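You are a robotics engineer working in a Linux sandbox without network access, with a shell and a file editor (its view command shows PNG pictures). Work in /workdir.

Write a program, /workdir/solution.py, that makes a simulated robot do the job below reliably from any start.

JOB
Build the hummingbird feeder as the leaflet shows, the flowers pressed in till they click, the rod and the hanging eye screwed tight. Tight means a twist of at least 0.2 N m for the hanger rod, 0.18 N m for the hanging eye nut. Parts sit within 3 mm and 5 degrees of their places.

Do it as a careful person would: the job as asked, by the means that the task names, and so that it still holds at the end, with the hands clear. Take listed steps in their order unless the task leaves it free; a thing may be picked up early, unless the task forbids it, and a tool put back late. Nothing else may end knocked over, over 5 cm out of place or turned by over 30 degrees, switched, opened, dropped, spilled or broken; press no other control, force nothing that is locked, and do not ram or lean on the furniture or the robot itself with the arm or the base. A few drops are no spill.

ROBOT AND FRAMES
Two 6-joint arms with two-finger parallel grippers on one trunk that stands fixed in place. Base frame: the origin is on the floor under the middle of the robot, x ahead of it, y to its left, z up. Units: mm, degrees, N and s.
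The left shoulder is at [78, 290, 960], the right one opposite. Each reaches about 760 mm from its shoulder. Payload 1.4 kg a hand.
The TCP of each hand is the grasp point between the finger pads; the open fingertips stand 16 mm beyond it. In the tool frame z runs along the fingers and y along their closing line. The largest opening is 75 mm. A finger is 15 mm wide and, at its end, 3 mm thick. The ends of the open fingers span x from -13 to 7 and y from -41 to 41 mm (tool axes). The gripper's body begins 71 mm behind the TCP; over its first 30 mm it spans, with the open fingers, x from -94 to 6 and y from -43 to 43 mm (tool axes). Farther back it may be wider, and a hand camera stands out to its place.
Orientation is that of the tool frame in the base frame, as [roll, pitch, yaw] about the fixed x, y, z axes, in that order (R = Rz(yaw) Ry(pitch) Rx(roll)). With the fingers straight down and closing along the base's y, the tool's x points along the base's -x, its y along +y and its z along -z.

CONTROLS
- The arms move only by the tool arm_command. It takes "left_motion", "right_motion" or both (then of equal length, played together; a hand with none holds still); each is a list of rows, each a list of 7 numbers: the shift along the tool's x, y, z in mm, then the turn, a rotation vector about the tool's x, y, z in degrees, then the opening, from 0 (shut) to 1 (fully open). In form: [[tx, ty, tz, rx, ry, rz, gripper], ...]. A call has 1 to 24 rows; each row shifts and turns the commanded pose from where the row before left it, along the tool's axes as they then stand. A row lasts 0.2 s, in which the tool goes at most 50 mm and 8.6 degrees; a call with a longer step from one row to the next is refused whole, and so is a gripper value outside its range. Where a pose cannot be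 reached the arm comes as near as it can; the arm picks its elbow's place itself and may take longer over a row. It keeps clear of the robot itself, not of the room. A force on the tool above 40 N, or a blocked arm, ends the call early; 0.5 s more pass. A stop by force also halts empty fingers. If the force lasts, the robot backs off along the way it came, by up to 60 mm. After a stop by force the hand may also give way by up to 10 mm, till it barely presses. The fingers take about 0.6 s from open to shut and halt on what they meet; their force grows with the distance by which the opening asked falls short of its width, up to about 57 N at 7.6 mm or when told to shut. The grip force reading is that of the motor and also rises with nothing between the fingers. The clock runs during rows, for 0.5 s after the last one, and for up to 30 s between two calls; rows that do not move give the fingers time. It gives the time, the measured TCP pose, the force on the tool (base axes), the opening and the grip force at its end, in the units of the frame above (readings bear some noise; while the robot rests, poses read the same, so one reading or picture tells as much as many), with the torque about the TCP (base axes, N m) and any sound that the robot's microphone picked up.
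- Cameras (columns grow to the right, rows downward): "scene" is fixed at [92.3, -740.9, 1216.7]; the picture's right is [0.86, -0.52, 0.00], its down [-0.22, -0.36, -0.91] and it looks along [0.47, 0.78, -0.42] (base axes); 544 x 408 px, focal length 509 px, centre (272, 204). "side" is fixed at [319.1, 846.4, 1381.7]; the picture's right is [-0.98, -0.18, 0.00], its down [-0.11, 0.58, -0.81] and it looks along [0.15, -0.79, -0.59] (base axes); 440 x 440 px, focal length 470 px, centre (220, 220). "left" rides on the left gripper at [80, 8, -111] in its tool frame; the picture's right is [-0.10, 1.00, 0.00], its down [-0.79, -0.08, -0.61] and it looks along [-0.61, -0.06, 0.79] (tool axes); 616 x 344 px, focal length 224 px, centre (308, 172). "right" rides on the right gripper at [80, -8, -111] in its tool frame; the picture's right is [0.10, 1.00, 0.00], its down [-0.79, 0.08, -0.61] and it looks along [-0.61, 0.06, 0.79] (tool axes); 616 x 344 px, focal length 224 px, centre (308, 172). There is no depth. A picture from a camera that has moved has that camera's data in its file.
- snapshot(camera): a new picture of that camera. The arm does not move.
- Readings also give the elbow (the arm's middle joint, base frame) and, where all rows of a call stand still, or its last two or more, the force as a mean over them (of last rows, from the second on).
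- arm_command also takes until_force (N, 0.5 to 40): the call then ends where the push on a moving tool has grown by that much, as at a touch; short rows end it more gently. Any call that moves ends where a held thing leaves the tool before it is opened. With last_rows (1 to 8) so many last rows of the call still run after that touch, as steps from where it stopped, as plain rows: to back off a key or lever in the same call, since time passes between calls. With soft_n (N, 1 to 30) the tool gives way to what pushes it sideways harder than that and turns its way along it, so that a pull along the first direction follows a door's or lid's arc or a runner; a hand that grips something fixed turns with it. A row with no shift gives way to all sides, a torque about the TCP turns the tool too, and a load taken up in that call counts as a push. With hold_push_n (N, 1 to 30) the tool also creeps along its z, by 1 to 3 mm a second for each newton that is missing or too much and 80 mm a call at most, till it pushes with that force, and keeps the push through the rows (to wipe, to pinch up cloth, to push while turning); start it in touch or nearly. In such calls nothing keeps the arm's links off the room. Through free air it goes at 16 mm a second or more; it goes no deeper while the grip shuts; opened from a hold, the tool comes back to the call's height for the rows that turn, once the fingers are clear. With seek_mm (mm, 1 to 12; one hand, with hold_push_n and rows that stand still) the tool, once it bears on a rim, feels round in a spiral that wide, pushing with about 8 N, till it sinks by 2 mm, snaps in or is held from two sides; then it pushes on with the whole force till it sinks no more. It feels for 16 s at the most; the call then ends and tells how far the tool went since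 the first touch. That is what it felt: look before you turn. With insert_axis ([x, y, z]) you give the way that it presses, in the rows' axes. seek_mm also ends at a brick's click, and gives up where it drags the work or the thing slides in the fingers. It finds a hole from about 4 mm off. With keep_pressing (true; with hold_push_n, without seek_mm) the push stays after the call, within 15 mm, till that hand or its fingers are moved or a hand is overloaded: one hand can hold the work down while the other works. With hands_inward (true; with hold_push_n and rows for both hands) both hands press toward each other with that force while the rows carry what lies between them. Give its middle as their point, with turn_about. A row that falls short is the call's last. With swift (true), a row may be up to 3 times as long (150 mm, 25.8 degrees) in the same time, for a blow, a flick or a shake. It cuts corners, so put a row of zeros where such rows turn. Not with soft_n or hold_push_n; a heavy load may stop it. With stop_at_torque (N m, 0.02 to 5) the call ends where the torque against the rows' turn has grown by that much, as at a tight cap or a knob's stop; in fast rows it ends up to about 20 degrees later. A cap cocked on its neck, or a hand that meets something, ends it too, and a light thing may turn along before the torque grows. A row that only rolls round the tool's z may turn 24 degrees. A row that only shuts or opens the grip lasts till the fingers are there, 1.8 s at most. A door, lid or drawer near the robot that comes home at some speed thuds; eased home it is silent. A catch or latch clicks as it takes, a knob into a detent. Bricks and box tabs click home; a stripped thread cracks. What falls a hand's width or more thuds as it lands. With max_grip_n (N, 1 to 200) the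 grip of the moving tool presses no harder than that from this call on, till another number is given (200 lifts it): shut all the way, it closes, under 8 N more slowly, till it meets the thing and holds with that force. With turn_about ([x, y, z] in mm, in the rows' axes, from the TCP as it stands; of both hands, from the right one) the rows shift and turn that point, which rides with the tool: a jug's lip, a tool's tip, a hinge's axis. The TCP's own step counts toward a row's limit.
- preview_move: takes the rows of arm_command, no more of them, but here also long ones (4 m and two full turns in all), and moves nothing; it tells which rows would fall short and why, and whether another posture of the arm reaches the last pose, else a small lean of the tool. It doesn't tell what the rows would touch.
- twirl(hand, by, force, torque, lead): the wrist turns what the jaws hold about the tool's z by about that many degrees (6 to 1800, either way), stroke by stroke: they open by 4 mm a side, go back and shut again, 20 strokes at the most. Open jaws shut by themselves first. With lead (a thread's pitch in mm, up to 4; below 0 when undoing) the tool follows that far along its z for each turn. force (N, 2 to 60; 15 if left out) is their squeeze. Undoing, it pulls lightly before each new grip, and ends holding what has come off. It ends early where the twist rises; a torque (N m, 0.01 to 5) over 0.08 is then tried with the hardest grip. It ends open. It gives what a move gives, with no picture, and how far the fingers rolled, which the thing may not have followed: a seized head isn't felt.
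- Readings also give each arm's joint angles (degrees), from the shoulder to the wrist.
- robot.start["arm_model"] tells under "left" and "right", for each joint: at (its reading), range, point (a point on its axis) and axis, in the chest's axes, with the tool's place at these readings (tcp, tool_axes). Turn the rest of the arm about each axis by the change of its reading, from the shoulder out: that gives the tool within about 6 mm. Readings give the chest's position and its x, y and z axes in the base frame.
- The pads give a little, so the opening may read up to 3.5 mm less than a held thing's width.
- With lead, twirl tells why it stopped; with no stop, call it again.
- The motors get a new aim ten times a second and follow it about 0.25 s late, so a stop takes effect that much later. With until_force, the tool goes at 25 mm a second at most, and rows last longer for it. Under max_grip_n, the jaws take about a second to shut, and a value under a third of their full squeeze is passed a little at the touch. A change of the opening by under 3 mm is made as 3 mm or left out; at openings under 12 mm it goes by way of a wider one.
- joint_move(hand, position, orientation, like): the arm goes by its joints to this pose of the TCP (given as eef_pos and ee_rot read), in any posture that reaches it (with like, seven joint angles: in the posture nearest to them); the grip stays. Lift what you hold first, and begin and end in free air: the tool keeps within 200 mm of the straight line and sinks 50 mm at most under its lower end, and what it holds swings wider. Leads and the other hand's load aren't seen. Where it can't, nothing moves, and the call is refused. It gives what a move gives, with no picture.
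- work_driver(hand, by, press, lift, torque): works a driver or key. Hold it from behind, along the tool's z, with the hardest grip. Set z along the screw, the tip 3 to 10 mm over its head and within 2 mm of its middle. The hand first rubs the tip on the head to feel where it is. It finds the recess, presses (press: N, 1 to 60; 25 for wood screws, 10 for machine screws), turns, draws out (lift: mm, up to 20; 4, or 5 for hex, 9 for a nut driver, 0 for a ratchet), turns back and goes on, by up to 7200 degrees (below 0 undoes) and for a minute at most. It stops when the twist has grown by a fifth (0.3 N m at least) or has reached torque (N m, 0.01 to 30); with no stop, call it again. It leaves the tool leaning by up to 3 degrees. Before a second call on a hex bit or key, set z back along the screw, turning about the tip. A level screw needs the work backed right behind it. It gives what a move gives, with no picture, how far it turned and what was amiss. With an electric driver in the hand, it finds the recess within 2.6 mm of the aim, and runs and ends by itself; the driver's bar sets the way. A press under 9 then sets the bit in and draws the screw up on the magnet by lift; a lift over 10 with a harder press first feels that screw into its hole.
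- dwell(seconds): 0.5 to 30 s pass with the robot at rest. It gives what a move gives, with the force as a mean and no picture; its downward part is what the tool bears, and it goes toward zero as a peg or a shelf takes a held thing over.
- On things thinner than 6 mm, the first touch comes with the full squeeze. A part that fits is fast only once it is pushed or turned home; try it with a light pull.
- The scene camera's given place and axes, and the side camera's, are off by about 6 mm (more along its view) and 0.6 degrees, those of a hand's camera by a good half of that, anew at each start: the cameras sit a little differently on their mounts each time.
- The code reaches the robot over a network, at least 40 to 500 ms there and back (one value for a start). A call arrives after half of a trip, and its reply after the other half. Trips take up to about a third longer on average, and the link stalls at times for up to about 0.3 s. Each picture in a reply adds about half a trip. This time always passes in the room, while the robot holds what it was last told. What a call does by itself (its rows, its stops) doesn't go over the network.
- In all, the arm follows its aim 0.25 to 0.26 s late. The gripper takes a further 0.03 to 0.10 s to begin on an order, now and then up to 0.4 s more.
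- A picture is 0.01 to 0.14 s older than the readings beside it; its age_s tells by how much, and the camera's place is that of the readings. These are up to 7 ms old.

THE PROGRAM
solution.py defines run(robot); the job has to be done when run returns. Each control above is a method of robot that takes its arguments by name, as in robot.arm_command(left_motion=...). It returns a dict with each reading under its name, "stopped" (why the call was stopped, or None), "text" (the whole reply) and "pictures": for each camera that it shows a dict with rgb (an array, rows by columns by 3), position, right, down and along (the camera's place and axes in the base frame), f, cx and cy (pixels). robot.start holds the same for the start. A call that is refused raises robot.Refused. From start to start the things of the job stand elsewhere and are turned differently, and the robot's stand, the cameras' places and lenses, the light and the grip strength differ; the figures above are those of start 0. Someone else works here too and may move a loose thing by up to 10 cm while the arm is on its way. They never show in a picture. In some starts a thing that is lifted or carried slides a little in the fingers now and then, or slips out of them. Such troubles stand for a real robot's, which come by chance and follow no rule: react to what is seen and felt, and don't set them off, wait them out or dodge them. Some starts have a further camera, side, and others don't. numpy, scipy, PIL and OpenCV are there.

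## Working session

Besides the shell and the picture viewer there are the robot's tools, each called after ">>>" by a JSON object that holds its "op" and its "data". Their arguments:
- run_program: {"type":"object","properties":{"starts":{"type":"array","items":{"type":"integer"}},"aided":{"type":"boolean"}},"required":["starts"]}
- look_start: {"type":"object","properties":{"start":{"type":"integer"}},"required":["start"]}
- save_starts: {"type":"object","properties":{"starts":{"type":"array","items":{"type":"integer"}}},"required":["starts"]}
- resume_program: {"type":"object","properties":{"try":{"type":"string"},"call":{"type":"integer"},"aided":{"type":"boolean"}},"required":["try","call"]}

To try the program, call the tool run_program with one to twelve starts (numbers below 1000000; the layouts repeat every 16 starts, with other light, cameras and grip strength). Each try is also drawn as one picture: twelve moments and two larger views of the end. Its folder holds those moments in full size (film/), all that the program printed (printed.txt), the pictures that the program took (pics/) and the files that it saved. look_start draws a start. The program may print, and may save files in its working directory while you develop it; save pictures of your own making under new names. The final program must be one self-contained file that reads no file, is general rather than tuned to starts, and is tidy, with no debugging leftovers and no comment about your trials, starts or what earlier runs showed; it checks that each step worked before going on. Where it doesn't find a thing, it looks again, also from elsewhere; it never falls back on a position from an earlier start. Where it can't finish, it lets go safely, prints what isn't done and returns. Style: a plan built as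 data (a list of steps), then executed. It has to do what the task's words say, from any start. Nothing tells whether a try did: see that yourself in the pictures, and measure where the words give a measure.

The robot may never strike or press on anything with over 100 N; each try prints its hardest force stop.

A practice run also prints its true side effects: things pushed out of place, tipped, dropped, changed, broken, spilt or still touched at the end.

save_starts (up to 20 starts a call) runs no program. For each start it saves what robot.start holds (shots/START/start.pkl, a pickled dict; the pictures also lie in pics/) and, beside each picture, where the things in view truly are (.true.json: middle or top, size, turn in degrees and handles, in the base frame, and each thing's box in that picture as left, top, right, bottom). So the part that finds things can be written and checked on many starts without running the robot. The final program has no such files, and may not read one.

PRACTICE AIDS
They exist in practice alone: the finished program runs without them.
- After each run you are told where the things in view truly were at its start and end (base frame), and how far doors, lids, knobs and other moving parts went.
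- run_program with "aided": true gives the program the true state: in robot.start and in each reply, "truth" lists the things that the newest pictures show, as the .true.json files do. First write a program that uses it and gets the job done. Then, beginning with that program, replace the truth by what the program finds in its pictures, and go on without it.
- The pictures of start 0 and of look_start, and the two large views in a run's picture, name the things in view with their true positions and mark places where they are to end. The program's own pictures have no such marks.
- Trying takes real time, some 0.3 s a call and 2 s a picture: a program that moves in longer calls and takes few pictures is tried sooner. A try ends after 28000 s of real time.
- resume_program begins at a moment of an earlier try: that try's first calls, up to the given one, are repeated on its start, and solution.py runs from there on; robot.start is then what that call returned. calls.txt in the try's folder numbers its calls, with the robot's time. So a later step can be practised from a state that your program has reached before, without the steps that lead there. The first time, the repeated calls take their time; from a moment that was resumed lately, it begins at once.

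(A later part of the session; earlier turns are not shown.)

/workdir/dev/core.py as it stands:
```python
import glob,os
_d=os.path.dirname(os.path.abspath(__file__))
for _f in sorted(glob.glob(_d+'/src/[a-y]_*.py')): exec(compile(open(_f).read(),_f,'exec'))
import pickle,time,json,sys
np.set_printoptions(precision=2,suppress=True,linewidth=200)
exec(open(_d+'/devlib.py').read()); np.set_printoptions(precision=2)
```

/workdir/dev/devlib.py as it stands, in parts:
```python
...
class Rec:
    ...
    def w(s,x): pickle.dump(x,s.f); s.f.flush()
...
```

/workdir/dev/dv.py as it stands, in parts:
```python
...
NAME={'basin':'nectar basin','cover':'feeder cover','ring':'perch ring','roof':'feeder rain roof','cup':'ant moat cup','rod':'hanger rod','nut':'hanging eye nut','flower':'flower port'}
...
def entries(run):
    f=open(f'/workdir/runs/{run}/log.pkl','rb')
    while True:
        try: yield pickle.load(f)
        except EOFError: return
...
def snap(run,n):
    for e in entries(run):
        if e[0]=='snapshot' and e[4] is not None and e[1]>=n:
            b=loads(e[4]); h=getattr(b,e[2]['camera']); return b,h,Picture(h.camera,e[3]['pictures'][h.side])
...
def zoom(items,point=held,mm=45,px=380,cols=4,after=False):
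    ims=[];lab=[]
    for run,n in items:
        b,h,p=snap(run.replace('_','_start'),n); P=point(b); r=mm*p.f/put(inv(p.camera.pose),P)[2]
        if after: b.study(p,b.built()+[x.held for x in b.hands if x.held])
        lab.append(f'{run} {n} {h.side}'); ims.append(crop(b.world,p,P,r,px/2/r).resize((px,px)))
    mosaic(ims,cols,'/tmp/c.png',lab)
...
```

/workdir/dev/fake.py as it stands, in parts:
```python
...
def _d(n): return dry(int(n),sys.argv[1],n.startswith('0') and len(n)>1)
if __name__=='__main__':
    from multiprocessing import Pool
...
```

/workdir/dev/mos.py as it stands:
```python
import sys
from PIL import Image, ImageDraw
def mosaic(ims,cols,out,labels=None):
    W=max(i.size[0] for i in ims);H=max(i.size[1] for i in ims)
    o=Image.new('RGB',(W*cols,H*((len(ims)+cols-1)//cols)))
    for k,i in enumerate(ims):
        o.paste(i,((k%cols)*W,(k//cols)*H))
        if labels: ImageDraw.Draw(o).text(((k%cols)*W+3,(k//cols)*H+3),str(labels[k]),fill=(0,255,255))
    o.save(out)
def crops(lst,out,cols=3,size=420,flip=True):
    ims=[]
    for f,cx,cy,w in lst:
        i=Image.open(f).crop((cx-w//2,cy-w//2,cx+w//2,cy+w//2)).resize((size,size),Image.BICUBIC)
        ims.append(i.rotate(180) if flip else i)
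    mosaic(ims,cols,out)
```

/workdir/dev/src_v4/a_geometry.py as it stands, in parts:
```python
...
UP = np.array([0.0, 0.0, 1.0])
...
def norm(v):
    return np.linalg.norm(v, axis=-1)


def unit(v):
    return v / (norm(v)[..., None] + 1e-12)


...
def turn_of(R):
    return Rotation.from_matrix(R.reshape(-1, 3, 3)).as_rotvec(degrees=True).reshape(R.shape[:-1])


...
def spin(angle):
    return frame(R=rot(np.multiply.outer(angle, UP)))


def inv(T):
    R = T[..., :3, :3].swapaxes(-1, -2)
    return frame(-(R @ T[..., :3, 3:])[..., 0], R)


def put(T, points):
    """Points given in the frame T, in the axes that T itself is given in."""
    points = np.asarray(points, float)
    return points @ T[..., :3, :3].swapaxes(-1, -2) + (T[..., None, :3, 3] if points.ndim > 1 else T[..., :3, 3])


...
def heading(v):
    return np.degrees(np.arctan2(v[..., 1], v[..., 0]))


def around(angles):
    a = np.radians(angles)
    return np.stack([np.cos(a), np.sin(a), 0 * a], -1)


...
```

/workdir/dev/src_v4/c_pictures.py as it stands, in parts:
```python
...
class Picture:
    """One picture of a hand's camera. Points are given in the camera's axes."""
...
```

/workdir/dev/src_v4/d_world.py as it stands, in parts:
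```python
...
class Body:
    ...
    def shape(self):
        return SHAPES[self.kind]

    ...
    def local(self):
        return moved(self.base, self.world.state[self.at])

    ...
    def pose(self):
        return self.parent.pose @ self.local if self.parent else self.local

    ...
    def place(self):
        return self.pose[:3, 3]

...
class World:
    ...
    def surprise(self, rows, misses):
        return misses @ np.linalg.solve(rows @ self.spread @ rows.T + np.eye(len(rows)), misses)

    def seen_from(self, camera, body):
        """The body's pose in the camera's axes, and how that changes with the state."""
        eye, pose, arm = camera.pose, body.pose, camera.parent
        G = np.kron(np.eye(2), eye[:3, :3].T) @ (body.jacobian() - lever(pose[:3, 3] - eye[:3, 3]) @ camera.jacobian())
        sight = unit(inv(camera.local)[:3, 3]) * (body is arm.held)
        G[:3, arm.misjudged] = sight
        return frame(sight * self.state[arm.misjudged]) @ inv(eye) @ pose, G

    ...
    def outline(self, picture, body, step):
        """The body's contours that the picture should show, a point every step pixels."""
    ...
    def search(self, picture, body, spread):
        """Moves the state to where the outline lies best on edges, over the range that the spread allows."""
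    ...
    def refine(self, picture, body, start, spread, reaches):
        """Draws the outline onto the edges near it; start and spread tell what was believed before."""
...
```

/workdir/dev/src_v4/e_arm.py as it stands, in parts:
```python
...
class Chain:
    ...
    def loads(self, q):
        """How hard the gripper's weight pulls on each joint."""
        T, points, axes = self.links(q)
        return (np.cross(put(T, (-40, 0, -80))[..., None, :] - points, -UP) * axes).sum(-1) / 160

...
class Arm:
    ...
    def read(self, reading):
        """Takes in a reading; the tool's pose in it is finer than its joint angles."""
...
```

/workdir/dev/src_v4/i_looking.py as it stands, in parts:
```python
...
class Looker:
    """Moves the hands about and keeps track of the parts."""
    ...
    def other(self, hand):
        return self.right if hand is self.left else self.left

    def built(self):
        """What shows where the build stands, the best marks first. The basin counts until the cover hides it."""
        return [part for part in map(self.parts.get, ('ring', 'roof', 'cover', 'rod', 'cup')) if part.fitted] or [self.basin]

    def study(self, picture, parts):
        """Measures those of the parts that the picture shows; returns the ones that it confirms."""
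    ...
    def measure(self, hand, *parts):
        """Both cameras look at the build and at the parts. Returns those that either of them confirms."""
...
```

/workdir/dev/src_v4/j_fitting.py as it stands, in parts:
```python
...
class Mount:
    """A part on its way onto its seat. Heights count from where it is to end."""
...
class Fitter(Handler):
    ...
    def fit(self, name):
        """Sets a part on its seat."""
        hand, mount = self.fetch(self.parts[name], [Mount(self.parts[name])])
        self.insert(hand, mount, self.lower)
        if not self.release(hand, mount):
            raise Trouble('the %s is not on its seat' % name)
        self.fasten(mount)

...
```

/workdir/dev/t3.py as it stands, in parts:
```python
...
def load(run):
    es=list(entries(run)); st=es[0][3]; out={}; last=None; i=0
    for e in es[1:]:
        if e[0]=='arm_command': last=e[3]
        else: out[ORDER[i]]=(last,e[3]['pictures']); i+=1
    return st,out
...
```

View /tmp/c.png

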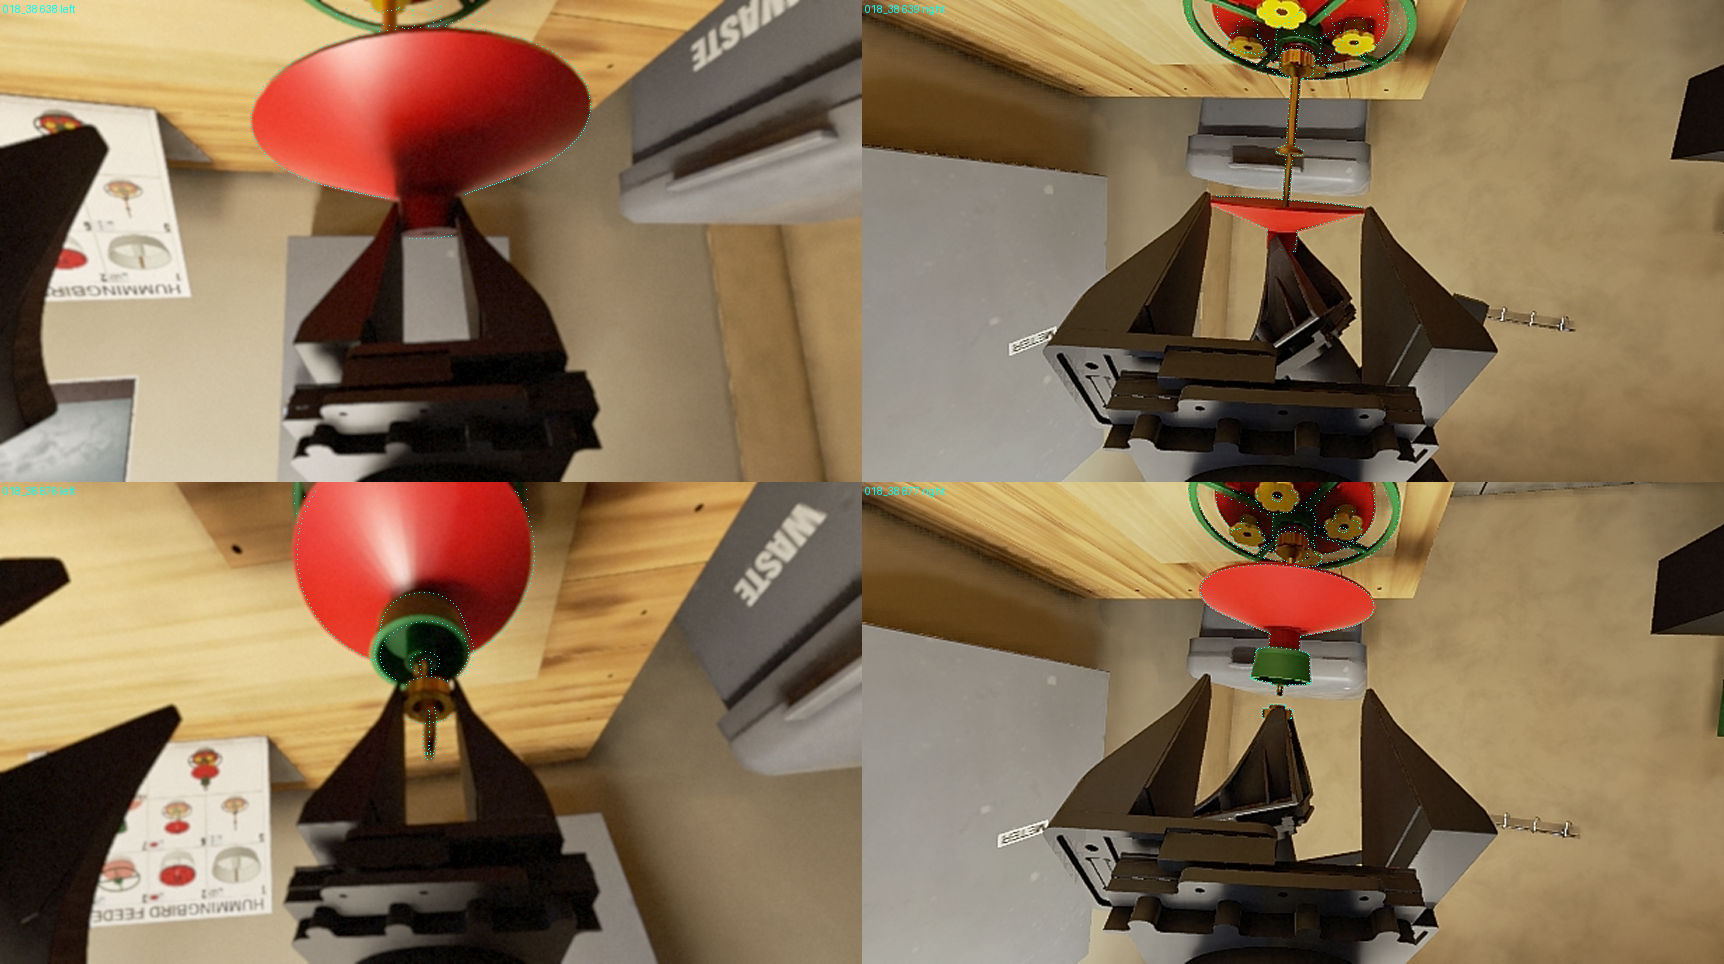

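```bash
cd /workdir/dev; rm -f /tmp/c.png; python3 - <<'E'
from dv import *
import re
for s in (32,34,38,39,40,42,43,44,45,47):
    L=[l for l in open(f'/workdir/runs/018_start{s}/log.txt') if 'took nut' in l]
    n=int(L[-1][1:].split()[0])+6
    b,h,p=snap(f'018_start{s}',n); w=b.world
    sd=np.sqrt(np.diag(w.spread))
    print(s,n,'basin tilt',turn_of(b.basin.pose[:3,:3]@spin(-heading(b.basin.pose[:3,0]))[:3,:3])[:2].round(2),sd[b.basin.at].round(2),'z-board',round(b.basin.place[2]-w.board,1))
    o=[]
    for k in ('cover','ring','rod','roof','cup'):
        q=b.parts[k]; o.append(f"{k} {q.local[:3,3].round(1)} {np.degrees(q.local[:2,2]).round(1)}")
    print('    ',' '.join(o).replace('  ',' '),'tip',put(b.parts['rod'].local,138*UP).round(1))
zoom([('018_38',876),('018_38',877),('018_38',900),('018_38',927)],mm=50,px=450)
E
```

```text
32 533 basin tilt [-0.45 -0.23] [2.03 2.11 1.59 0.21 0.18 1.54] z-board -1.3
     cover [-0.4 0.4 29.2] [-0.2 -0. ] ring [-0.2 0.3 39.4] [-0. -0.1] rod [-0. -0. 59.] [-0.6 -0.7] roof [ -1.4 -0.3 116.4] [-0.3 -0.9] cup [ -0.4 -0.9 159.4] [-0.4 -0.8] tip [ -1.5  -1.6 197. ]
34 590 basin tilt [-0.31  0.13] [1.71 2.33 1.63 0.14 0.14 0.46] z-board 0.5
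     cover [ 0.4 0.2 29. ] [-0.3 0.5] ring [ 0.2 -0.5 38.9] [-0.2 0.4] rod [ 0.8 0.6 58.2] [-0.1 0.1] roof [ 1.  -0.1 114.6] [-0.4 -0.5] cup [ 0.4  0.4 157.9] [-0.4 -0.1] tip [  0.5   1.  196.2]
38 852 basin tilt [-0.54 -0.39] [2.11 2.31 1.64 0.21 0.19 1.58] z-board 1.2
     cover [-0.1 -0.1 28.8] [0.1 0.2] ring [ 0.3 -0.3 39.1] [ 0.1 -0.1] rod [ 0.4 0.1 57.4] [-0. -0.6] roof [ -0.3 -0.4 115.6] [-0.2 -0.4] cup [ 0.5 -1.1 158. ] [-0.1 -0.7] tip [  0.3  -1.4 195.4]
39 621 basin tilt [-0.36 -0.23] [2.03 2.14 1.61 0.21 0.19 1.58] z-board 0.7
     cover [ 0.7 -0.3 28.9] [-0.2 -0.1] ring [ 1.2 -0.1 38.9] [-0. -0.1] rod [ 0.4 -0.4 58.5] [ 0.3 -0.2] roof [ 1.2 -0.3 115.9] [-0.6 -0.2] cup [ 1.5 -1. 158.1] [-0.3 -0.3] tip [  1.2  -0.9 196.5]
40 562 basin tilt [-0.72 -0.03] [1.84 2.24 1.64 0.21 0.21 1.57] z-board 2.5
     cover [ 0.9 -0.1 29.1] [-0. -0.1] ring [ 1.2 0.2 39.2] [-0.1 -0.1] rod [ 0.5 -0.6 58.2] [-0.2 -0.1] roof [ -0.3 -0.1 115.2] [-0.2 -0.7] cup [ 0.7 -0.6 158.4] [-0.3 -1. ] tip [ -0.   -0.8 196.2]
42 665 basin tilt [-0.68  0.02] [1.75 2.32 1.59 0.2  0.19 1.58] z-board 0.3
     cover [-0.  0.4 29.2] [0.1 0.3] ring [ 0.3 -0.2 39.2] [0.1 0.1] rod [-0.  0.1 58. ] [ 0.2 -0.1] roof [ 0.2 -0.2 115.2] [ 0.6 -0.6] cup [ 0.3 -0.7 158.3] [ 0.5 -0.5] tip [  0.4  -0.2 196. ]
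43 530 basin tilt [-0.33 -0.06] [1.86 1.85 0.78 0.19 0.16 1.52] z-board -1.1
     cover [-0.2 -0.2 28.7] [-0.1 -0.1] ring [ 0.4 0.1 38.8] [0.1 0.1] rod [ 0.3 0.1 58.3] [ 0.2 -0.4] roof [ -0.2 -0.5 115.5] [-0.3 -0.4] cup [ 0.2 -1. 158.8] [-0.3 -0.6] tip [  0.8  -0.8 196.3]
44 630 basin tilt [ 0.22 -0.28] [1.84 2.54 1.59 0.25 0.24 2.17] z-board 0.3
     cover [-1.3 1.2 28.8] [0.3 0.1] ring [-0.6 1.4 39. ] [ 0.3 -0. ] rod [-0.9 1.3 58.2] [ 0.1 -0.2] roof [ -1.7  1.6 115.8] [-0.2 -0.3] cup [ -1.2  1. 158.5] [-0.1 -0.1] tip [ -0.6   0.9 196.2]
45 631 basin tilt [-0.32 -0.26] [2.23 2.62 1.59 0.27 0.25 2.63] z-board -1.2
     cover [-0.4 0.1 28.8] [-0.1 0.4] ring [-0.1 0.6 38.9] [0.1 0.4] rod [-0.5 0.2 58.2] [0.2 0. ] roof [ -0.5 -0.7 115.7] [ 0. -0.6] cup [ -0.3 -0.2 158.6] [ 0.2 -0.5] tip [ -0.1   0.4 196.2]
47 564 basin tilt [-0.37 -0.25] [2.24 2.05 1.71 0.14 0.13 0.26] z-board -0.6
     cover [-0.8 0. 28.9] [-0. -0.2] ring [-0.1 -0.1 39.3] [-0.1 -0.1] rod [-0.4 0. 58.6] [-0.3 -0.5] roof [ -1.2 -0.5 117. ] [ 0.1 -0.5] cup [ -0.3 -0.9 159.4] [-0.7 -0.5] tip [ -1.2  -1.2 196.6]
```

View /tmp/c.png

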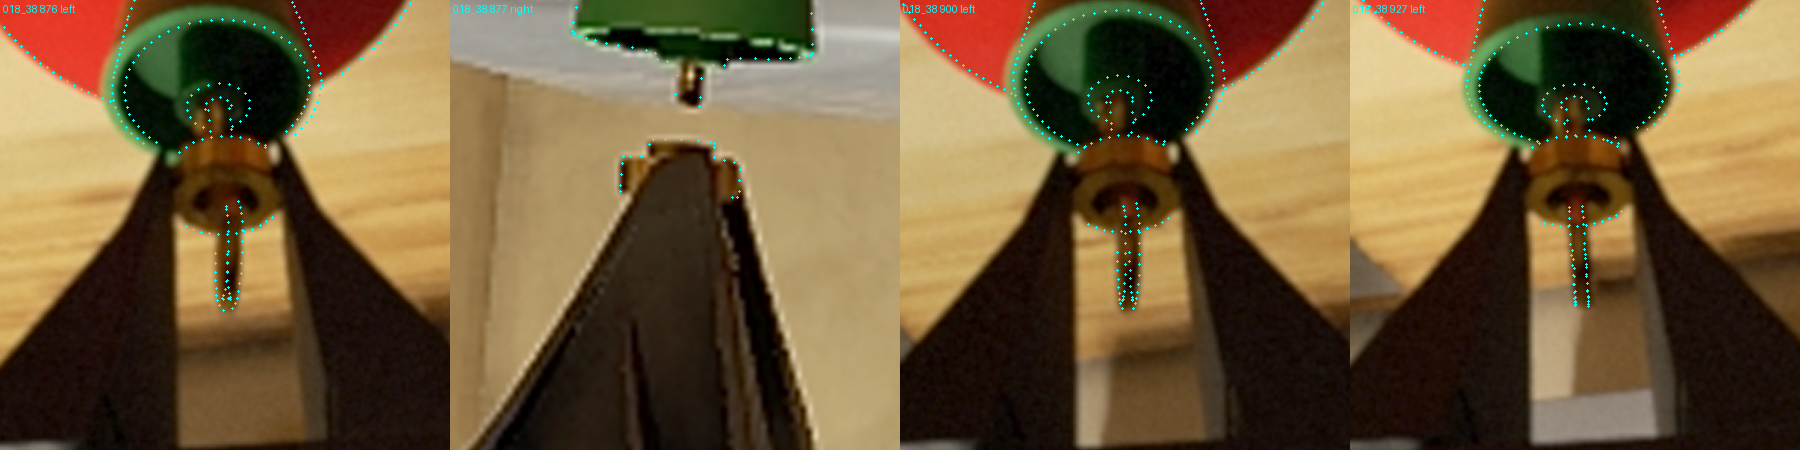

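```bash
cd /workdir/dev; cat > /tmp/r.py <<'E'
from dv import *
import sys
def free_fit(w,p,part):
    """where this picture alone puts the part's top, relative to the belief, in camera axes"""
    st,sp=w.state.copy(),w.spread.copy()
    if w.outline(p,part,8)[1]<0.2: return None
    pt=np.array([0,0,{'rod':138,'roof':43,'cup':27}.get(part.kind,0)])
    C0=w.seen_from(p.camera,part)[0]
    S=np.zeros_like(sp); S[part.at,part.at]=np.array([5,5,5,1,1,1])**2
    w.search(p,part,S); fit=w.refine(p,part,st,S,(4,4,2,2))
    C1=w.seen_from(p.camera,part)[0]; w.state=st
    if fit is None: return None
    a,b=put(C0,pt),put(C1,pt); d=norm(b)-norm(a); lat=(unit(b)-unit(a))*norm(a)
    return f'{part.kind} q{fit.quality:.2f} lat({lat[0]:.1f},{lat[1]:.1f}) d{d:.1f} s{w.surprise(fit.rows,fit.misses):.0f}'
def table(run,n):
    b,h,p=snap(run,n); w=b.world
    print(run,n,h.side,' | '.join(x for x in (free_fit(w,p,q) for q in b.built()+[x.held for x in b.hands if x.held]) if x))
E
python3 - <<'E'
exec(open('/tmp/r.py').read())
for n in (849,850,852,853,873,874,876,877,900,901): table('018_start38',n)
for s,n in ((32,533),(34,590),(39,621),(42,665),(43,530),(47,564)):
    table(f'018_start{s}',n);table(f'018_start{s}',n+1)
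E
```

```text
018_start38 849 left roof q0.97 lat(-0.2,-1.4) d0.1 s3 | cup q0.50 lat(0.1,0.3) d1.4 s2 | nut q0.66 lat(0.1,0.0) d-0.5 s3
018_start38 850 right ring q0.81 lat(-0.9,-1.7) d-1.6 s3 | roof q0.96 lat(-1.6,-1.2) d-2.9 s3 | cover q0.70 lat(-1.3,-1.6) d-1.2 s6 | rod q0.64 lat(-1.2,-1.6) d1.7 s8 | cup q0.87 lat(-1.2,-0.7) d0.6 s1 | nut q0.82 lat(-1.9,0.3) d-0.1 s13
018_start38 852 left roof q0.96 lat(-2.1,-1.2) d0.4 s12 | cup q0.52 lat(-2.0,-0.2) d1.7 s10 | nut q0.68 lat(0.1,-1.2) d1.3 s17
018_start38 853 right ring q0.82 lat(0.6,-1.1) d-2.7 s19 | roof q0.96 lat(-0.4,-0.3) d-4.0 s16 | cover q0.71 lat(0.3,-1.5) d-2.9 s21 | rod q0.67 lat(-0.1,-0.3) d2.9 s3 | cup q0.89 lat(0.1,-0.1) d-0.1 s2 | nut q0.81 lat(0.0,0.4) d-0.4 s3
018_start38 873 left roof q0.96 lat(-3.3,-0.9) d-1.2 s16 | cup q0.49 lat(-3.2,0.7) d0.8 s14 | nut q0.68 lat(-1.2,-0.2) d1.2 s37
018_start38 874 right ring q0.79 lat(-0.0,-1.3) d-2.7 s14 | roof q0.95 lat(-0.4,-0.3) d-3.7 s11 | cover q0.71 lat(-0.4,-1.3) d-2.5 s12 | rod q0.63 lat(0.2,-0.7) d2.7 s8 | cup q0.81 lat(0.1,-0.6) d0.6 s15 | nut q0.88 lat(-1.7,-1.5) d-0.3 s15
018_start38 876 left roof q0.96 lat(-2.2,-1.4) d-1.1 s19 | cup q0.49 lat(-2.3,0.2) d0.6 s12 | nut q0.70 lat(0.1,-0.2) d2.6 s8
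018_start38 877 right ring q0.81 lat(0.2,-1.1) d-2.5 s20 | roof q0.94 lat(-0.1,-0.3) d-3.1 s14 | cover q0.73 lat(0.0,-1.3) d-2.7 s18 | rod q0.64 lat(0.5,-0.4) d1.5 s7 | cup q0.82 lat(0.3,0.1) d-0.4 s3 | nut q0.87 lat(-0.1,0.3) d-1.0 s6
018_start38 900 left roof q0.97 lat(-2.1,-0.5) d-0.5 s12 | cup q0.50 lat(-1.8,0.7) d1.2 s11 | nut q0.64 lat(-0.2,-0.0) d2.9 s5
018_start38 901 right ring q0.81 lat(0.2,-0.7) d-1.4 s7 | roof q0.96 lat(-0.2,-0.1) d-2.3 s4 | cover q0.83 lat(-0.1,-0.8) d-1.6 s7 | rod q0.64 lat(0.6,-0.8) d6.2 s13 | cup q0.88 lat(0.2,0.0) d0.2 s2 | nut q0.87 lat(0.0,0.5) d0.5 s14
018_start32 533 left roof q0.95 lat(-4.3,-0.4) d-0.0 s17 | cup q0.53 lat(-4.0,-0.3) d0.6 s18 | nut q0.64 lat(-0.7,-1.2) d1.2 s17
018_start32 534 right ring q0.70 lat(-0.9,-0.9) d-3.4 s21 | roof q0.86 lat(-0.5,-0.1) d-2.6 s9 | rod q0.42 lat(-1.0,4.4) d-8.2 s44 | cup q0.94 lat(-0.3,-0.2) d0.1 s3 | nut q0.73 lat(0.0,0.6) d2.4 s4
018_start34 590 left roof q0.97 lat(0.3,0.1) d-1.3 s2 | cup q0.58 lat(0.2,0.3) d-0.8 s1 | nut q0.63 lat(-0.3,-0.1) d-1.4 s10
018_start34 591 right ring q0.81 lat(0.4,-0.0) d0.4 s4 | roof q0.97 lat(-0.2,0.3) d-0.8 s3 | cover q0.81 lat(-0.2,0.2) d1.1 s6 | rod q0.63 lat(0.3,-0.8) d3.0 s9 | cup q0.79 lat(0.2,-0.0) d1.4 s5 | nut q0.67 lat(-1.5,-0.5) d2.3 s19
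018_start39 621 left roof q0.96 lat(-1.9,-0.6) d-0.5 s5 | cup q0.53 lat(-1.8,-0.2) d-0.9 s6 | nut q0.71 lat(0.1,-1.2) d0.6 s15
018_start39 622 right ring q0.68 lat(0.8,0.1) d-0.9 s8 | roof q0.84 lat(0.4,0.3) d-1.6 s9 | rod q0.65 lat(0.7,-0.6) d5.4 s24 | cup q0.93 lat(0.3,0.2) d2.5 s10 | nut q0.70 lat(0.3,0.7) d-0.7 s7
018_start42 665 left roof q0.95 lat(-3.6,-0.6) d-0.9 s13 | cup q0.62 lat(-3.7,-0.2) d-0.3 s14 | nut q0.66 lat(0.4,-1.0) d3.3 s17
018_start42 666 right ring q0.85 lat(2.0,-0.1) d-1.3 s17 | roof q0.94 lat(1.4,0.3) d-2.2 s14 | cover q0.59 lat(2.0,-0.7) d0.2 s25 | rod q0.65 lat(1.5,-0.1) d1.9 s18 | cup q0.96 lat(1.5,-0.0) d4.4 s20 | nut q0.88 lat(1.1,0.2) d-0.3 s6
018_start43 530 left roof q0.96 lat(-3.1,-0.0) d-1.9 s16 | cup q0.58 lat(-3.3,0.2) d-1.2 s16 | nut q0.67 lat(0.2,-0.1) d0.6 s4
018_start43 531 right ring q0.73 lat(0.7,-0.4) d-1.8 s8 | roof q0.90 lat(0.0,0.3) d-3.3 s4 | cover q0.64 lat(0.2,-0.5) d-0.3 s4 | rod q0.75 lat(0.1,-0.5) d3.0 s4 | cup q0.87 lat(0.1,-0.2) d2.7 s2 | nut q0.89 lat(0.5,-0.4) d0.3 s3
018_start47 564 left roof q0.93 lat(1.1,-0.7) d-0.1 s5 | cup q0.49 lat(1.0,0.3) d0.1 s3 | nut q0.66 lat(0.5,-2.0) d1.4 s26
018_start47 565 right ring q0.63 lat(-0.2,-0.5) d-2.4 s8 | roof q0.87 lat(-0.5,0.3) d-3.1 s5 | cover q0.59 lat(0.1,-0.1) d0.8 s2 | rod q0.85 lat(0.0,-0.8) d7.1 s18 | cup q0.80 lat(0.1,-0.1) d2.0 s5 | nut q0.71 lat(-0.4,-0.6) d2.8 s7
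```

```bash
cd /workdir/dev; cat >> /tmp/r.py <<'E'
def post(run,n,verbose=True):
    b,h,p=snap(run,n); w=b.world
    E=[e for e in entries(run) if e[1]==n+1][0]; o=b.other(h); p2=Picture(o.camera,E[3]['pictures'][o.side])
    it=iter([p,p2]); 
    for x in b.hands: x.picture=lambda: next(it)
    part=h.held; b.measure(h,part); m=min([Mount(part,k) for k in range(4)] if part.kind=='flower' else [Mount(part)],key=lambda m:m.aside)
    for pic in (p,p2): print(run,n,pic.camera.parent.side,' | '.join(x for x in (free_fit(w,pic,q) for q in b.built()+[part]) if x))
    print('     rel',(m.point-m.mouth).round(1))
E
python3 - <<'E'
exec(open('/tmp/r.py').read())
for n in (852,855,876,879,900,903): post('018_start38',n)
for s,n in ((32,533),(42,665),(43,530)): post(f'018_start{s}',n)
E
```

```text
018_start38 852 left roof q0.96 lat(-1.9,-1.0) d0.3 s14 | cup q0.52 lat(-2.0,-0.1) d1.6 s11 | nut q0.68 lat(-0.0,-1.1) d0.9 s16
018_start38 852 right ring q0.82 lat(0.4,-1.0) d-2.3 s18 | roof q0.96 lat(-0.5,-0.3) d-3.7 s18 | cover q0.69 lat(0.1,-1.3) d-2.5 s18 | rod q0.67 lat(-0.0,-0.5) d3.1 s3 | cup q0.89 lat(0.1,-0.2) d-0.1 s3 | nut q0.85 lat(-0.1,0.1) d-0.1 s2
     rel [ 0.4 -0.2 10.2]
018_start38 855 left roof q0.96 lat(-1.8,-0.9) d0.6 s12 | cup q0.47 lat(-1.8,-0.1) d1.9 s11 | nut q0.80 lat(0.0,-1.2) d1.4 s21
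018_start38 855 right ring q0.80 lat(0.5,-1.0) d-2.1 s19 | roof q0.96 lat(-0.4,-0.3) d-3.5 s14 | cover q0.73 lat(0.2,-1.1) d-2.0 s15 | rod q0.61 lat(0.1,-0.0) d4.7 s15 | cup q0.93 lat(0.1,0.0) d0.1 s0 | nut q0.85 lat(-0.2,-0.1) d1.4 s7
     rel [ 2.   0.5 -0.4]
018_start38 876 left roof q0.96 lat(-2.2,-1.4) d-1.1 s24 | cup q0.47 lat(-2.3,0.3) d0.7 s15 | nut q0.70 lat(0.1,-0.2) d2.5 s8
018_start38 876 right ring q0.80 lat(-0.1,-1.1) d-2.2 s21 | roof q0.95 lat(-0.4,-0.5) d-2.9 s19 | cover q0.74 lat(-0.3,-1.4) d-2.6 s20 | rod q0.66 lat(0.1,-0.5) d5.2 s14 | cup q0.81 lat(0.1,-0.9) d1.0 s28 | nut q0.85 lat(-0.2,0.2) d-1.0 s5
     rel [ 0.6 -0.2  7.5]
018_start38 879 left roof q0.96 lat(-2.4,-1.1) d-0.0 s20 | cup q0.49 lat(-2.4,0.1) d1.5 s15 | nut q0.69 lat(0.0,-0.9) d1.5 s15
018_start38 879 right ring q0.79 lat(0.1,-1.1) d-2.0 s20 | roof q0.96 lat(-0.4,-0.4) d-2.8 s16 | cover q0.72 lat(-0.1,-1.5) d-3.0 s23 | rod q0.64 lat(-0.2,2.0) d-0.7 s14 | cup q0.84 lat(0.1,-0.9) d1.2 s28 | nut q0.85 lat(-0.1,0.0) d-0.7 s1
     rel [-0.9 -0.4 -0.5]
018_start38 900 left roof q0.98 lat(-1.2,-0.6) d-0.2 s7 | cup q0.50 lat(-1.0,0.5) d1.4 s9 | nut q0.66 lat(-0.2,-0.5) d3.4 s13
018_start38 900 right ring q0.80 lat(-0.0,-0.5) d-1.0 s5 | roof q0.97 lat(-0.4,-0.1) d-1.8 s5 | cover q0.81 lat(-0.4,-0.7) d-1.2 s7 | rod q0.64 lat(0.4,-0.9) d6.3 s11 | cup q0.86 lat(0.1,-0.1) d0.4 s2 | nut q0.87 lat(-0.0,0.1) d0.6 s8
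     rel [2.2 0.4 8.3]
018_start38 903 left roof q0.98 lat(-0.0,-1.1) d0.9 s8 | cup q0.45 lat(-0.0,-0.2) d2.9 s9 | nut q0.70 lat(-0.0,-1.5) d5.0 s39
018_start38 903 right ring q0.80 lat(0.0,-0.1) d-0.3 s1 | roof q0.95 lat(-0.3,0.1) d-1.3 s2 | cover q0.83 lat(-0.3,-0.4) d-0.7 s6 | rod q0.60 lat(0.4,-0.1) d4.2 s12 | cup q0.85 lat(0.0,0.0) d0.4 s1 | nut q0.89 lat(-0.1,0.1) d1.6 s4
     rel [ 2.1  1.5 -0.9]
018_start32 533 left roof q0.94 lat(-0.1,-0.1) d0.2 s1 | cup q0.53 lat(0.0,0.0) d0.9 s3 | nut q0.63 lat(0.0,-1.3) d1.0 s20
018_start32 533 right ring q0.71 lat(-0.2,-0.2) d-1.9 s6 | roof q0.89 lat(-0.1,0.1) d-0.8 s1 | rod q0.45 lat(-0.3,-0.5) d2.4 s7 | cup q0.92 lat(0.1,-0.2) d0.9 s2 | nut q0.75 lat(-0.1,0.1) d1.8 s3
     rel [-0.9  4.4  4.4]
018_start42 665 left roof q0.97 lat(-2.0,-0.9) d-0.8 s15 | cup q0.61 lat(-2.2,-0.4) d-0.2 s12 | nut q0.66 lat(0.1,-1.4) d2.7 s28
018_start42 665 right ring q0.86 lat(0.7,-0.7) d-1.9 s13 | roof q0.94 lat(0.2,-0.1) d-2.9 s9 | cover q0.57 lat(0.8,-1.4) d-0.5 s27 | rod q0.60 lat(0.2,-0.9) d1.9 s9 | cup q0.97 lat(0.3,-0.3) d4.2 s9 | nut q0.84 lat(-0.1,0.0) d0.4 s1
     rel [ 3.4 -0.7 15. ]
018_start43 530 left roof q0.95 lat(-1.9,-0.6) d-1.6 s12 | cup q0.58 lat(-2.2,-0.4) d-0.8 s10 | nut q0.65 lat(0.2,-0.1) d0.4 s3
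018_start43 530 right ring q0.74 lat(0.7,-0.6) d-2.1 s15 | roof q0.90 lat(0.1,0.1) d-3.5 s6 | cover q0.60 lat(0.2,-0.8) d-0.5 s8 | rod q0.77 lat(0.2,-0.8) d2.7 s3 | cup q0.87 lat(0.1,-0.2) d2.6 s2 | nut q0.87 lat(-0.2,0.0) d-0.2 s4
     rel [-0.5  0.5  6.7]
```

```bash
cd /workdir/dev; ls -la /workdir/runs/018_start38/log.pkl; df -h /workdir | tail -1; cat core.py; cat > ep.py <<'E'
"""extracts insertion episodes from aided logs"""
from dv import *
import re,sys
os.makedirs('cache/ep',exist_ok=True)
for s in sys.argv[2:]:
    run=f'{sys.argv[1]}_start{s}'; L=[(int(l[1:].split()[0]),l.split(']',1)[1].split()) for l in open(f'/workdir/runs/{run}/log.txt') if l[0]=='[']
    eps=[]; cur=None
    for n,w in L:
        if not w: continue
        if w[0]=='took': cur=dict(kind=w[1],n0=n,n1=n,contact=set())
        elif cur and w[0] in('dipped','nudged'):
            if len(cur['contact'])<8: cur['n1']=n; cur['contact'].add(n-2)
        elif cur and w[0] in('released','TROUBLE','STEP','pull','press','lower'):
            if cur['contact']: eps.append(cur)
            cur=None
    for ep in eps: ep['E']=[]
    for e in entries(run):
        for ep in eps:
            if ep['n0']<=e[1]<=ep['n1']:
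                if e[0]=='arm_command': ep['E'].append(('read',e[1],{k:v for k,v in e[3].items() if k not in('text','truth','pictures')}))
                elif e[2]['camera']=='scene': ep['E'].append(('truth',e[1],e[3]['truth']))
                else:
                    if not ep['E']: ep['pre']=e[4]
                    ep['E'].append(('pic',e[1],e[2]['camera'],e[3]['pictures'][e[2]['camera']]))
    for ep in eps: pickle.dump(ep,open(f"cache/ep/{s}_{ep['n0']}_{ep['kind']}.pkl",'wb'))
    print(s,[(ep['kind'],ep['n1']-ep['n0']) for ep in eps])
E
python3 ep.py 018 32 34 35 38 39 40 42 43 44 45 46 47; du -sh cache/ep
```

```text
-rw-r--r-- 1 agent agent 388501427 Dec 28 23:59 /workdir/runs/018_start38/log.pkl
/dev/vda        252G   17G   65G  21% /
import glob,os
_d=os.path.dirname(os.path.abspath(__file__))
for _f in sorted(glob.glob(_d+'/src/[a-y]_*.py')): exec(compile(open(_f).read(),_f,'exec'))
import pickle,time,json,sys
np.set_printoptions(precision=2,suppress=True,linewidth=200)
exec(open(_d+'/devlib.py').read()); np.set_printoptions(precision=2)
32 [('cover', 14), ('ring', 15), ('flower', 26), ('flower', 24), ('flower', 14), ('flower', 17), ('rod', 17), ('roof', 11), ('cup', 20), ('nut', 20)]
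34 [('cover', 14), ('ring', 32), ('flower', 15), ('flower', 14), ('flower', 14), ('flower', 69), ('rod', 11), ('roof', 14), ('cup', 41), ('nut', 20)]
35 [('cover', 18), ('ring', 18), ('flower', 14), ('flower', 26), ('flower', 20), ('flower', 11), ('rod', 14), ('roof', 39), ('cup', 30)]
38 [('cover', 39), ('ring', 14), ('flower', 27), ('flower', 84), ('flower', 17), ('flower', 86), ('rod', 11), ('roof', 64), ('roof', 11), ('cup', 29), ('nut', 15)]
39 [('cover', 17), ('ring', 15), ('flower', 11), ('flower', 11), ('flower', 14), ('flower', 95), ('rod', 11), ('roof', 14), ('cup', 11), ('nut', 20)]
40 [('cover', 26), ('ring', 31), ('flower', 21), ('flower', 17), ('flower', 15), ('flower', 14), ('rod', 20), ('roof', 26), ('cup', 14), ('nut', 26)]
42 [('cover', 14), ('ring', 11), ('flower', 78), ('flower', 27), ('flower', 17), ('flower', 14), ('rod', 14), ('roof', 15), ('cup', 43), ('nut', 30)]
43 [('cover', 11), ('ring', 18), ('flower', 14), ('flower', 11), ('flower', 38), ('flower', 23), ('rod', 14), ('roof', 17), ('cup', 20), ('nut', 15)]
44 [('cover', 21), ('ring', 20), ('flower', 14), ('flower', 62), ('flower', 28), ('flower', 14), ('rod', 21), ('roof', 14), ('cup', 26), ('nut', 17)]
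45 [('cover', 20), ('ring', 21), ('flower', 39), ('flower', 15), ('flower', 57), ('flower', 26), ('rod', 26), ('roof', 17), ('cup', 26), ('nut', 26)]
46 [('cover', 25), ('ring', 19), ('flower', 11), ('flower', 14), ('flower', 14), ('flower', 21), ('rod', 18), ('roof', 24), ('cup', 14)]
47 [('cover', 11), ('ring', 14), ('flower', 14), ('flower', 26), ('flower', 32), ('flower', 11), ('rod', 11), ('roof', 14), ('cup', 14), ('nut', 18)]
1.1G	cache/ep
```

```bash
cd /workdir/dev; cp -r src src_v5a; cat > ev.py <<'E'
"""replays the episodes with the present filter; python3 ev.py tag [glob]"""
import sys,os
os.environ['OMP_NUM_THREADS']=os.environ['OPENBLAS_NUM_THREADS']='1'
from dv import *
import core
core.V=V=os.environ.get('V','')
from multiprocessing import Pool
def one(f):
    ep=pickle.load(open(f,'rb')); b=loads(ep['pre']); part=b.left.held or b.right.held; hand=part.parent; out=[]; E=ep['E']; Q=[]; touched=False
    Looker.trace=lambda s,*a,**k: Q.append((a[1]==hand.side,a[3])) if a[0]=='study' and a[2]==part.kind else None
    i=0
    while i<len(E):
        e=E[i]; i+=1
        if e[0]=='read':
            for a in b.hands: a.read(e[2])
        elif e[0]=='pic':
            P=[Picture(getattr(b,e[2]).camera,e[3])]
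            if i<len(E) and E[i][0]=='pic':
                P.append(Picture(getattr(b,E[i][2]).camera,E[i][3])); i+=1; it=iter(P)
                for x in b.hands: x.picture=lambda: next(it)
                contact=e[1] in ep['contact']
                if (contact or touched) and hasattr(b,'jostle'): b.jostle(part)
                touched=contact
                try: b.measure(hand,part)
                except Trouble: pass
            else: b.study(P[0],[part])
        else:
            T=e[2]; g=lambda k:[t for t in T if t['name']==NAME[k]]
            if not g('basin') or not g(part.kind): continue
            m=min([Mount(part,k) for k in range(4)] if part.kind=='flower' else [Mount(part)],key=lambda m:m.aside)
            seat=np.array(g('basin')[0]['centre'],float)
            if part.kind=='flower':
                if not g('cover'): continue
                c=g('cover')[0]; ports=np.array(c['centre'])+44*around(c['yaw']+90*np.arange(4)); seat=ports[norm((ports-(m.pose()[:3,3]-b.basin.place+seat))[:,:2]).argmin()]
            t=min(g(part.kind),key=lambda t:norm((t['centre']-seat)[:2])); M=m.pose(); M=M@spin(-heading(M[:3,0]))
            d=put(inv(M)@part.pose,part.shape.middle)
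            out.append((os.path.basename(f)[:-4],e[1],*(d-(t['centre']-seat))[:2],d[2]-(t['centre'][2]-744),m.tilt-t['tilt']))
    return out,[(part.kind,*q) for q in Q]
if __name__=='__main__':
    F=sorted(glob.glob('cache/ep/'+(sys.argv[2] if len(sys.argv)>2 else '*')+'.pkl'))
    R=Pool(2).map(one,F,1); pickle.dump(R,open(f'cache/ev_{sys.argv[1]}.pkl','wb'))
    for k in ('cover','ring','flower','rod','roof','cup','nut'):
        X=[np.array([r[2:] for r in o]) for o,_ in R if o and o[0][0].endswith(k)]
        if not X: continue
        e=np.array([np.sqrt((x[:,:2]**2).sum(1).mean()) for x in X]); Q=np.array([q[1:] for _,qs in R for q in qs if q[0]==k],float); A=np.vstack(X)
        print(f"{sys.argv[1]} {k:6s} n{len(X):3d} mean {e.mean():.2f} med {np.median(e):.2f} worst",np.sort(e)[::-1][:4].round(1),f"zsd {A[:,2].std():.2f} tilt {np.sqrt((A[:,3]**2).mean()):.1f} q own {Q[Q[:,0]>0,1].mean():.2f} other {Q[Q[:,0]==0,1].mean():.2f}")
E
time python3 ev.py base
```

```text
base cover  n 12 mean 0.74 med 0.64 worst [1.5 1.4 1.2 1.1] zsd 0.39 tilt 0.6 q own 0.76 other 0.90
base ring   n 12 mean 0.83 med 0.73 worst [1.7 1.3 1.2 1. ] zsd 0.33 tilt 0.4 q own 0.73 other 0.78
base flower n 48 mean 1.10 med 0.96 worst [3.3 3.  2.3 2. ] zsd 1.03 tilt 2.0 q own 0.77 other 0.59
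base rod    n 12 mean 1.87 med 1.78 worst [3.  2.9 2.7 1.9] zsd 0.60 tilt 0.6 q own 0.72 other 0.75
base roof   n 13 mean 2.25 med 0.95 worst [14.6  3.   2.6  1.8] zsd 1.21 tilt 0.9 q own 0.87 other 0.94
base cup    n 12 mean 3.12 med 2.35 worst [12.   4.   3.7  3.3] zsd 2.97 tilt 10.5 q own 0.30 other 0.63
base nut    n 10 mean 1.72 med 1.72 worst [2.9 2.5 2.5 2.2] zsd 0.84 tilt 2.2 q own 0.66 other 0.77
real	3m0.596s
user	5m49.698s
sys	0m2.644s
```

```bash
cd /workdir/dev; python3 - <<'E'
import pickle,numpy as np
R=pickle.load(open('cache/ev_base.pkl','rb'))
for o,q in R:
    if o and o[0][0][-3:] in('cup','rod'): print(o[0][0],[np.round(r[2:],1).tolist() for r in o[:3]],' '.join(('o' if x[1] else 'x')+str(x[2]) for x in q[:9]))
E
```

```text
32_303_rod [[-1.1, -2.7, -57.7, -0.6]] o0.92 o0.68 x0.83 o0.66 x0.75 o0.67 x0.8 o0.68 x0.69
32_465_cup [[0.2, -2.8, -159.8, 0.9]] o0.39 o0.0 x0.75 o0.0 x0.78 o0.0 x0.73 o0.0 x0.77
34_337_rod [[-1.6, -0.9, -58.3, -0.8]] o0.93 o0.83 x0.67 o0.77 x0.54 o0.76 x0.61
34_502_cup [[-1.4, -1.3, -158.6, 4.3], [-1.9, -2.5, -159.4, 5.5], [-1.2, -1.8, -157.4, -4.4]] o0.4 o0.45 x0.69 o0.44 x0.61 o0.43 x0.63 o0.4 x0.73
35_314_rod [[0.8, -1.4, -56.0, -0.3]] o0.73 o0.71 x0.79 o0.69 x0.75 o0.66 x0.77 o0.57 x0.82
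35_534_cup [[-3.4, -11.2, -150.1, -30.2], [-3.3, -11.8, -149.9, -30.3]] o0.37 o0.0 x0.53 o0.0 x0.63 o0.0 x0.46 o0.0 x0.49
38_494_rod [[0.6, 0.9, -57.0, -0.7]] o0.87 o0.7 x0.83 o0.7 x0.76 o0.74 x0.71
38_782_cup [[-1.4, -4.8, -160.1, 0.3], [-1.5, -3.5, -160.0, 0.3], [0.1, -1.1, -159.8, 0.5]] o0.0 o0.0 x0.86 o0.0 x0.88 o0.0 x0.91 o0.0 x0.91
39_372_rod [[0.6, 1.1, -57.6, -0.4]] o0.81 o0.67 x0.77 o0.6 x0.72 o0.6 x0.8
39_568_cup [[-0.8, -1.7, -160.1, -0.1]] o0.5 o0.48 x0.63 o0.48 x0.57 o0.47 x0.67
40_284_rod [[0.3, -0.8, -57.2, -0.1]] o0.99 o0.73 x0.73 o0.73 x0.65 o0.75 x0.69 o0.68 x0.68
40_485_cup [[-0.0, -4.0, -160.5, 1.1]] o0.72 o0.69 x0.93 o0.67 x0.91 o0.69 x0.98 o0.66 x0.96
42_374_rod [[-2.3, -1.2, -57.8, -0.4]] o0.97 o0.83 x0.87 o0.8 x0.72 o0.81 x0.76 o0.8 x0.74
42_574_cup [[-2.3, -2.9, -158.8, 1.0], [-1.4, -2.6, -158.4, -2.3]] o0.54 o0.51 x0.52 o0.53 x0.48 o0.51 x0.45 o0.42 x0.51
43_288_rod [[-1.6, -0.7, -58.3, -0.2]] o0.95 o0.7 x0.89 o0.72 x0.84 o0.69 x0.9 o0.67 x0.85
43_469_cup [[-0.3, -1.2, -158.0, -3.8]] o0.49 o0.42 x0.76 o0.46 x0.77 o0.46 x0.67 o0.45 x0.78
44_346_rod [[-1.4, 0.4, -56.7, -0.9], [-2.2, 0.1, -57.0, -0.9]] o0.83 o0.72 x0.78 o0.76 x0.69 o0.63 x0.73 o0.63 x0.64
44_565_cup [[0.7, 0.9, -157.6, -8.3]] o0.41 o0.0 x0.62 o0.0 x0.49 o0.0 x0.0 o0.0 x0.48
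45_383_rod [[-1.7, 0.6, -57.6, -0.4]] o0.98 o0.57 x0.67 o0.6 x0.74 o0.61 x0.76 o0.58 x0.74
45_564_cup [[-0.3, -1.5, -158.4, -1.0]] o0.71 o0.5 x0.51 o0.46 x0.54 o0.45 x0.56 o0.4 x0.58
46_337_rod [[-1.4, -1.9, -57.0, -0.9], [-0.3, -0.6, -58.0, -0.8]] o0.75 o0.69 x0.82 o0.72 x0.79 o0.73 x0.8 o0.65 x0.75
46_564_cup [[-0.5, -2.1, -158.3, 0.3]] o0.48 o0.0 x0.74 o0.0 x0.85 o0.0 x0.74 o0.0 x0.73
47_328_rod [[-1.7, -2.4, -57.2, -0.6]] o0.78 o0.67 x0.74 o0.66 x0.75 o0.63 x0.71
47_504_cup [[1.1, 0.2, -159.3, 2.1]] o0.55 o0.36 x0.69 o0.37 x0.87 o0.37 x0.73 o0.38 x0.87
```

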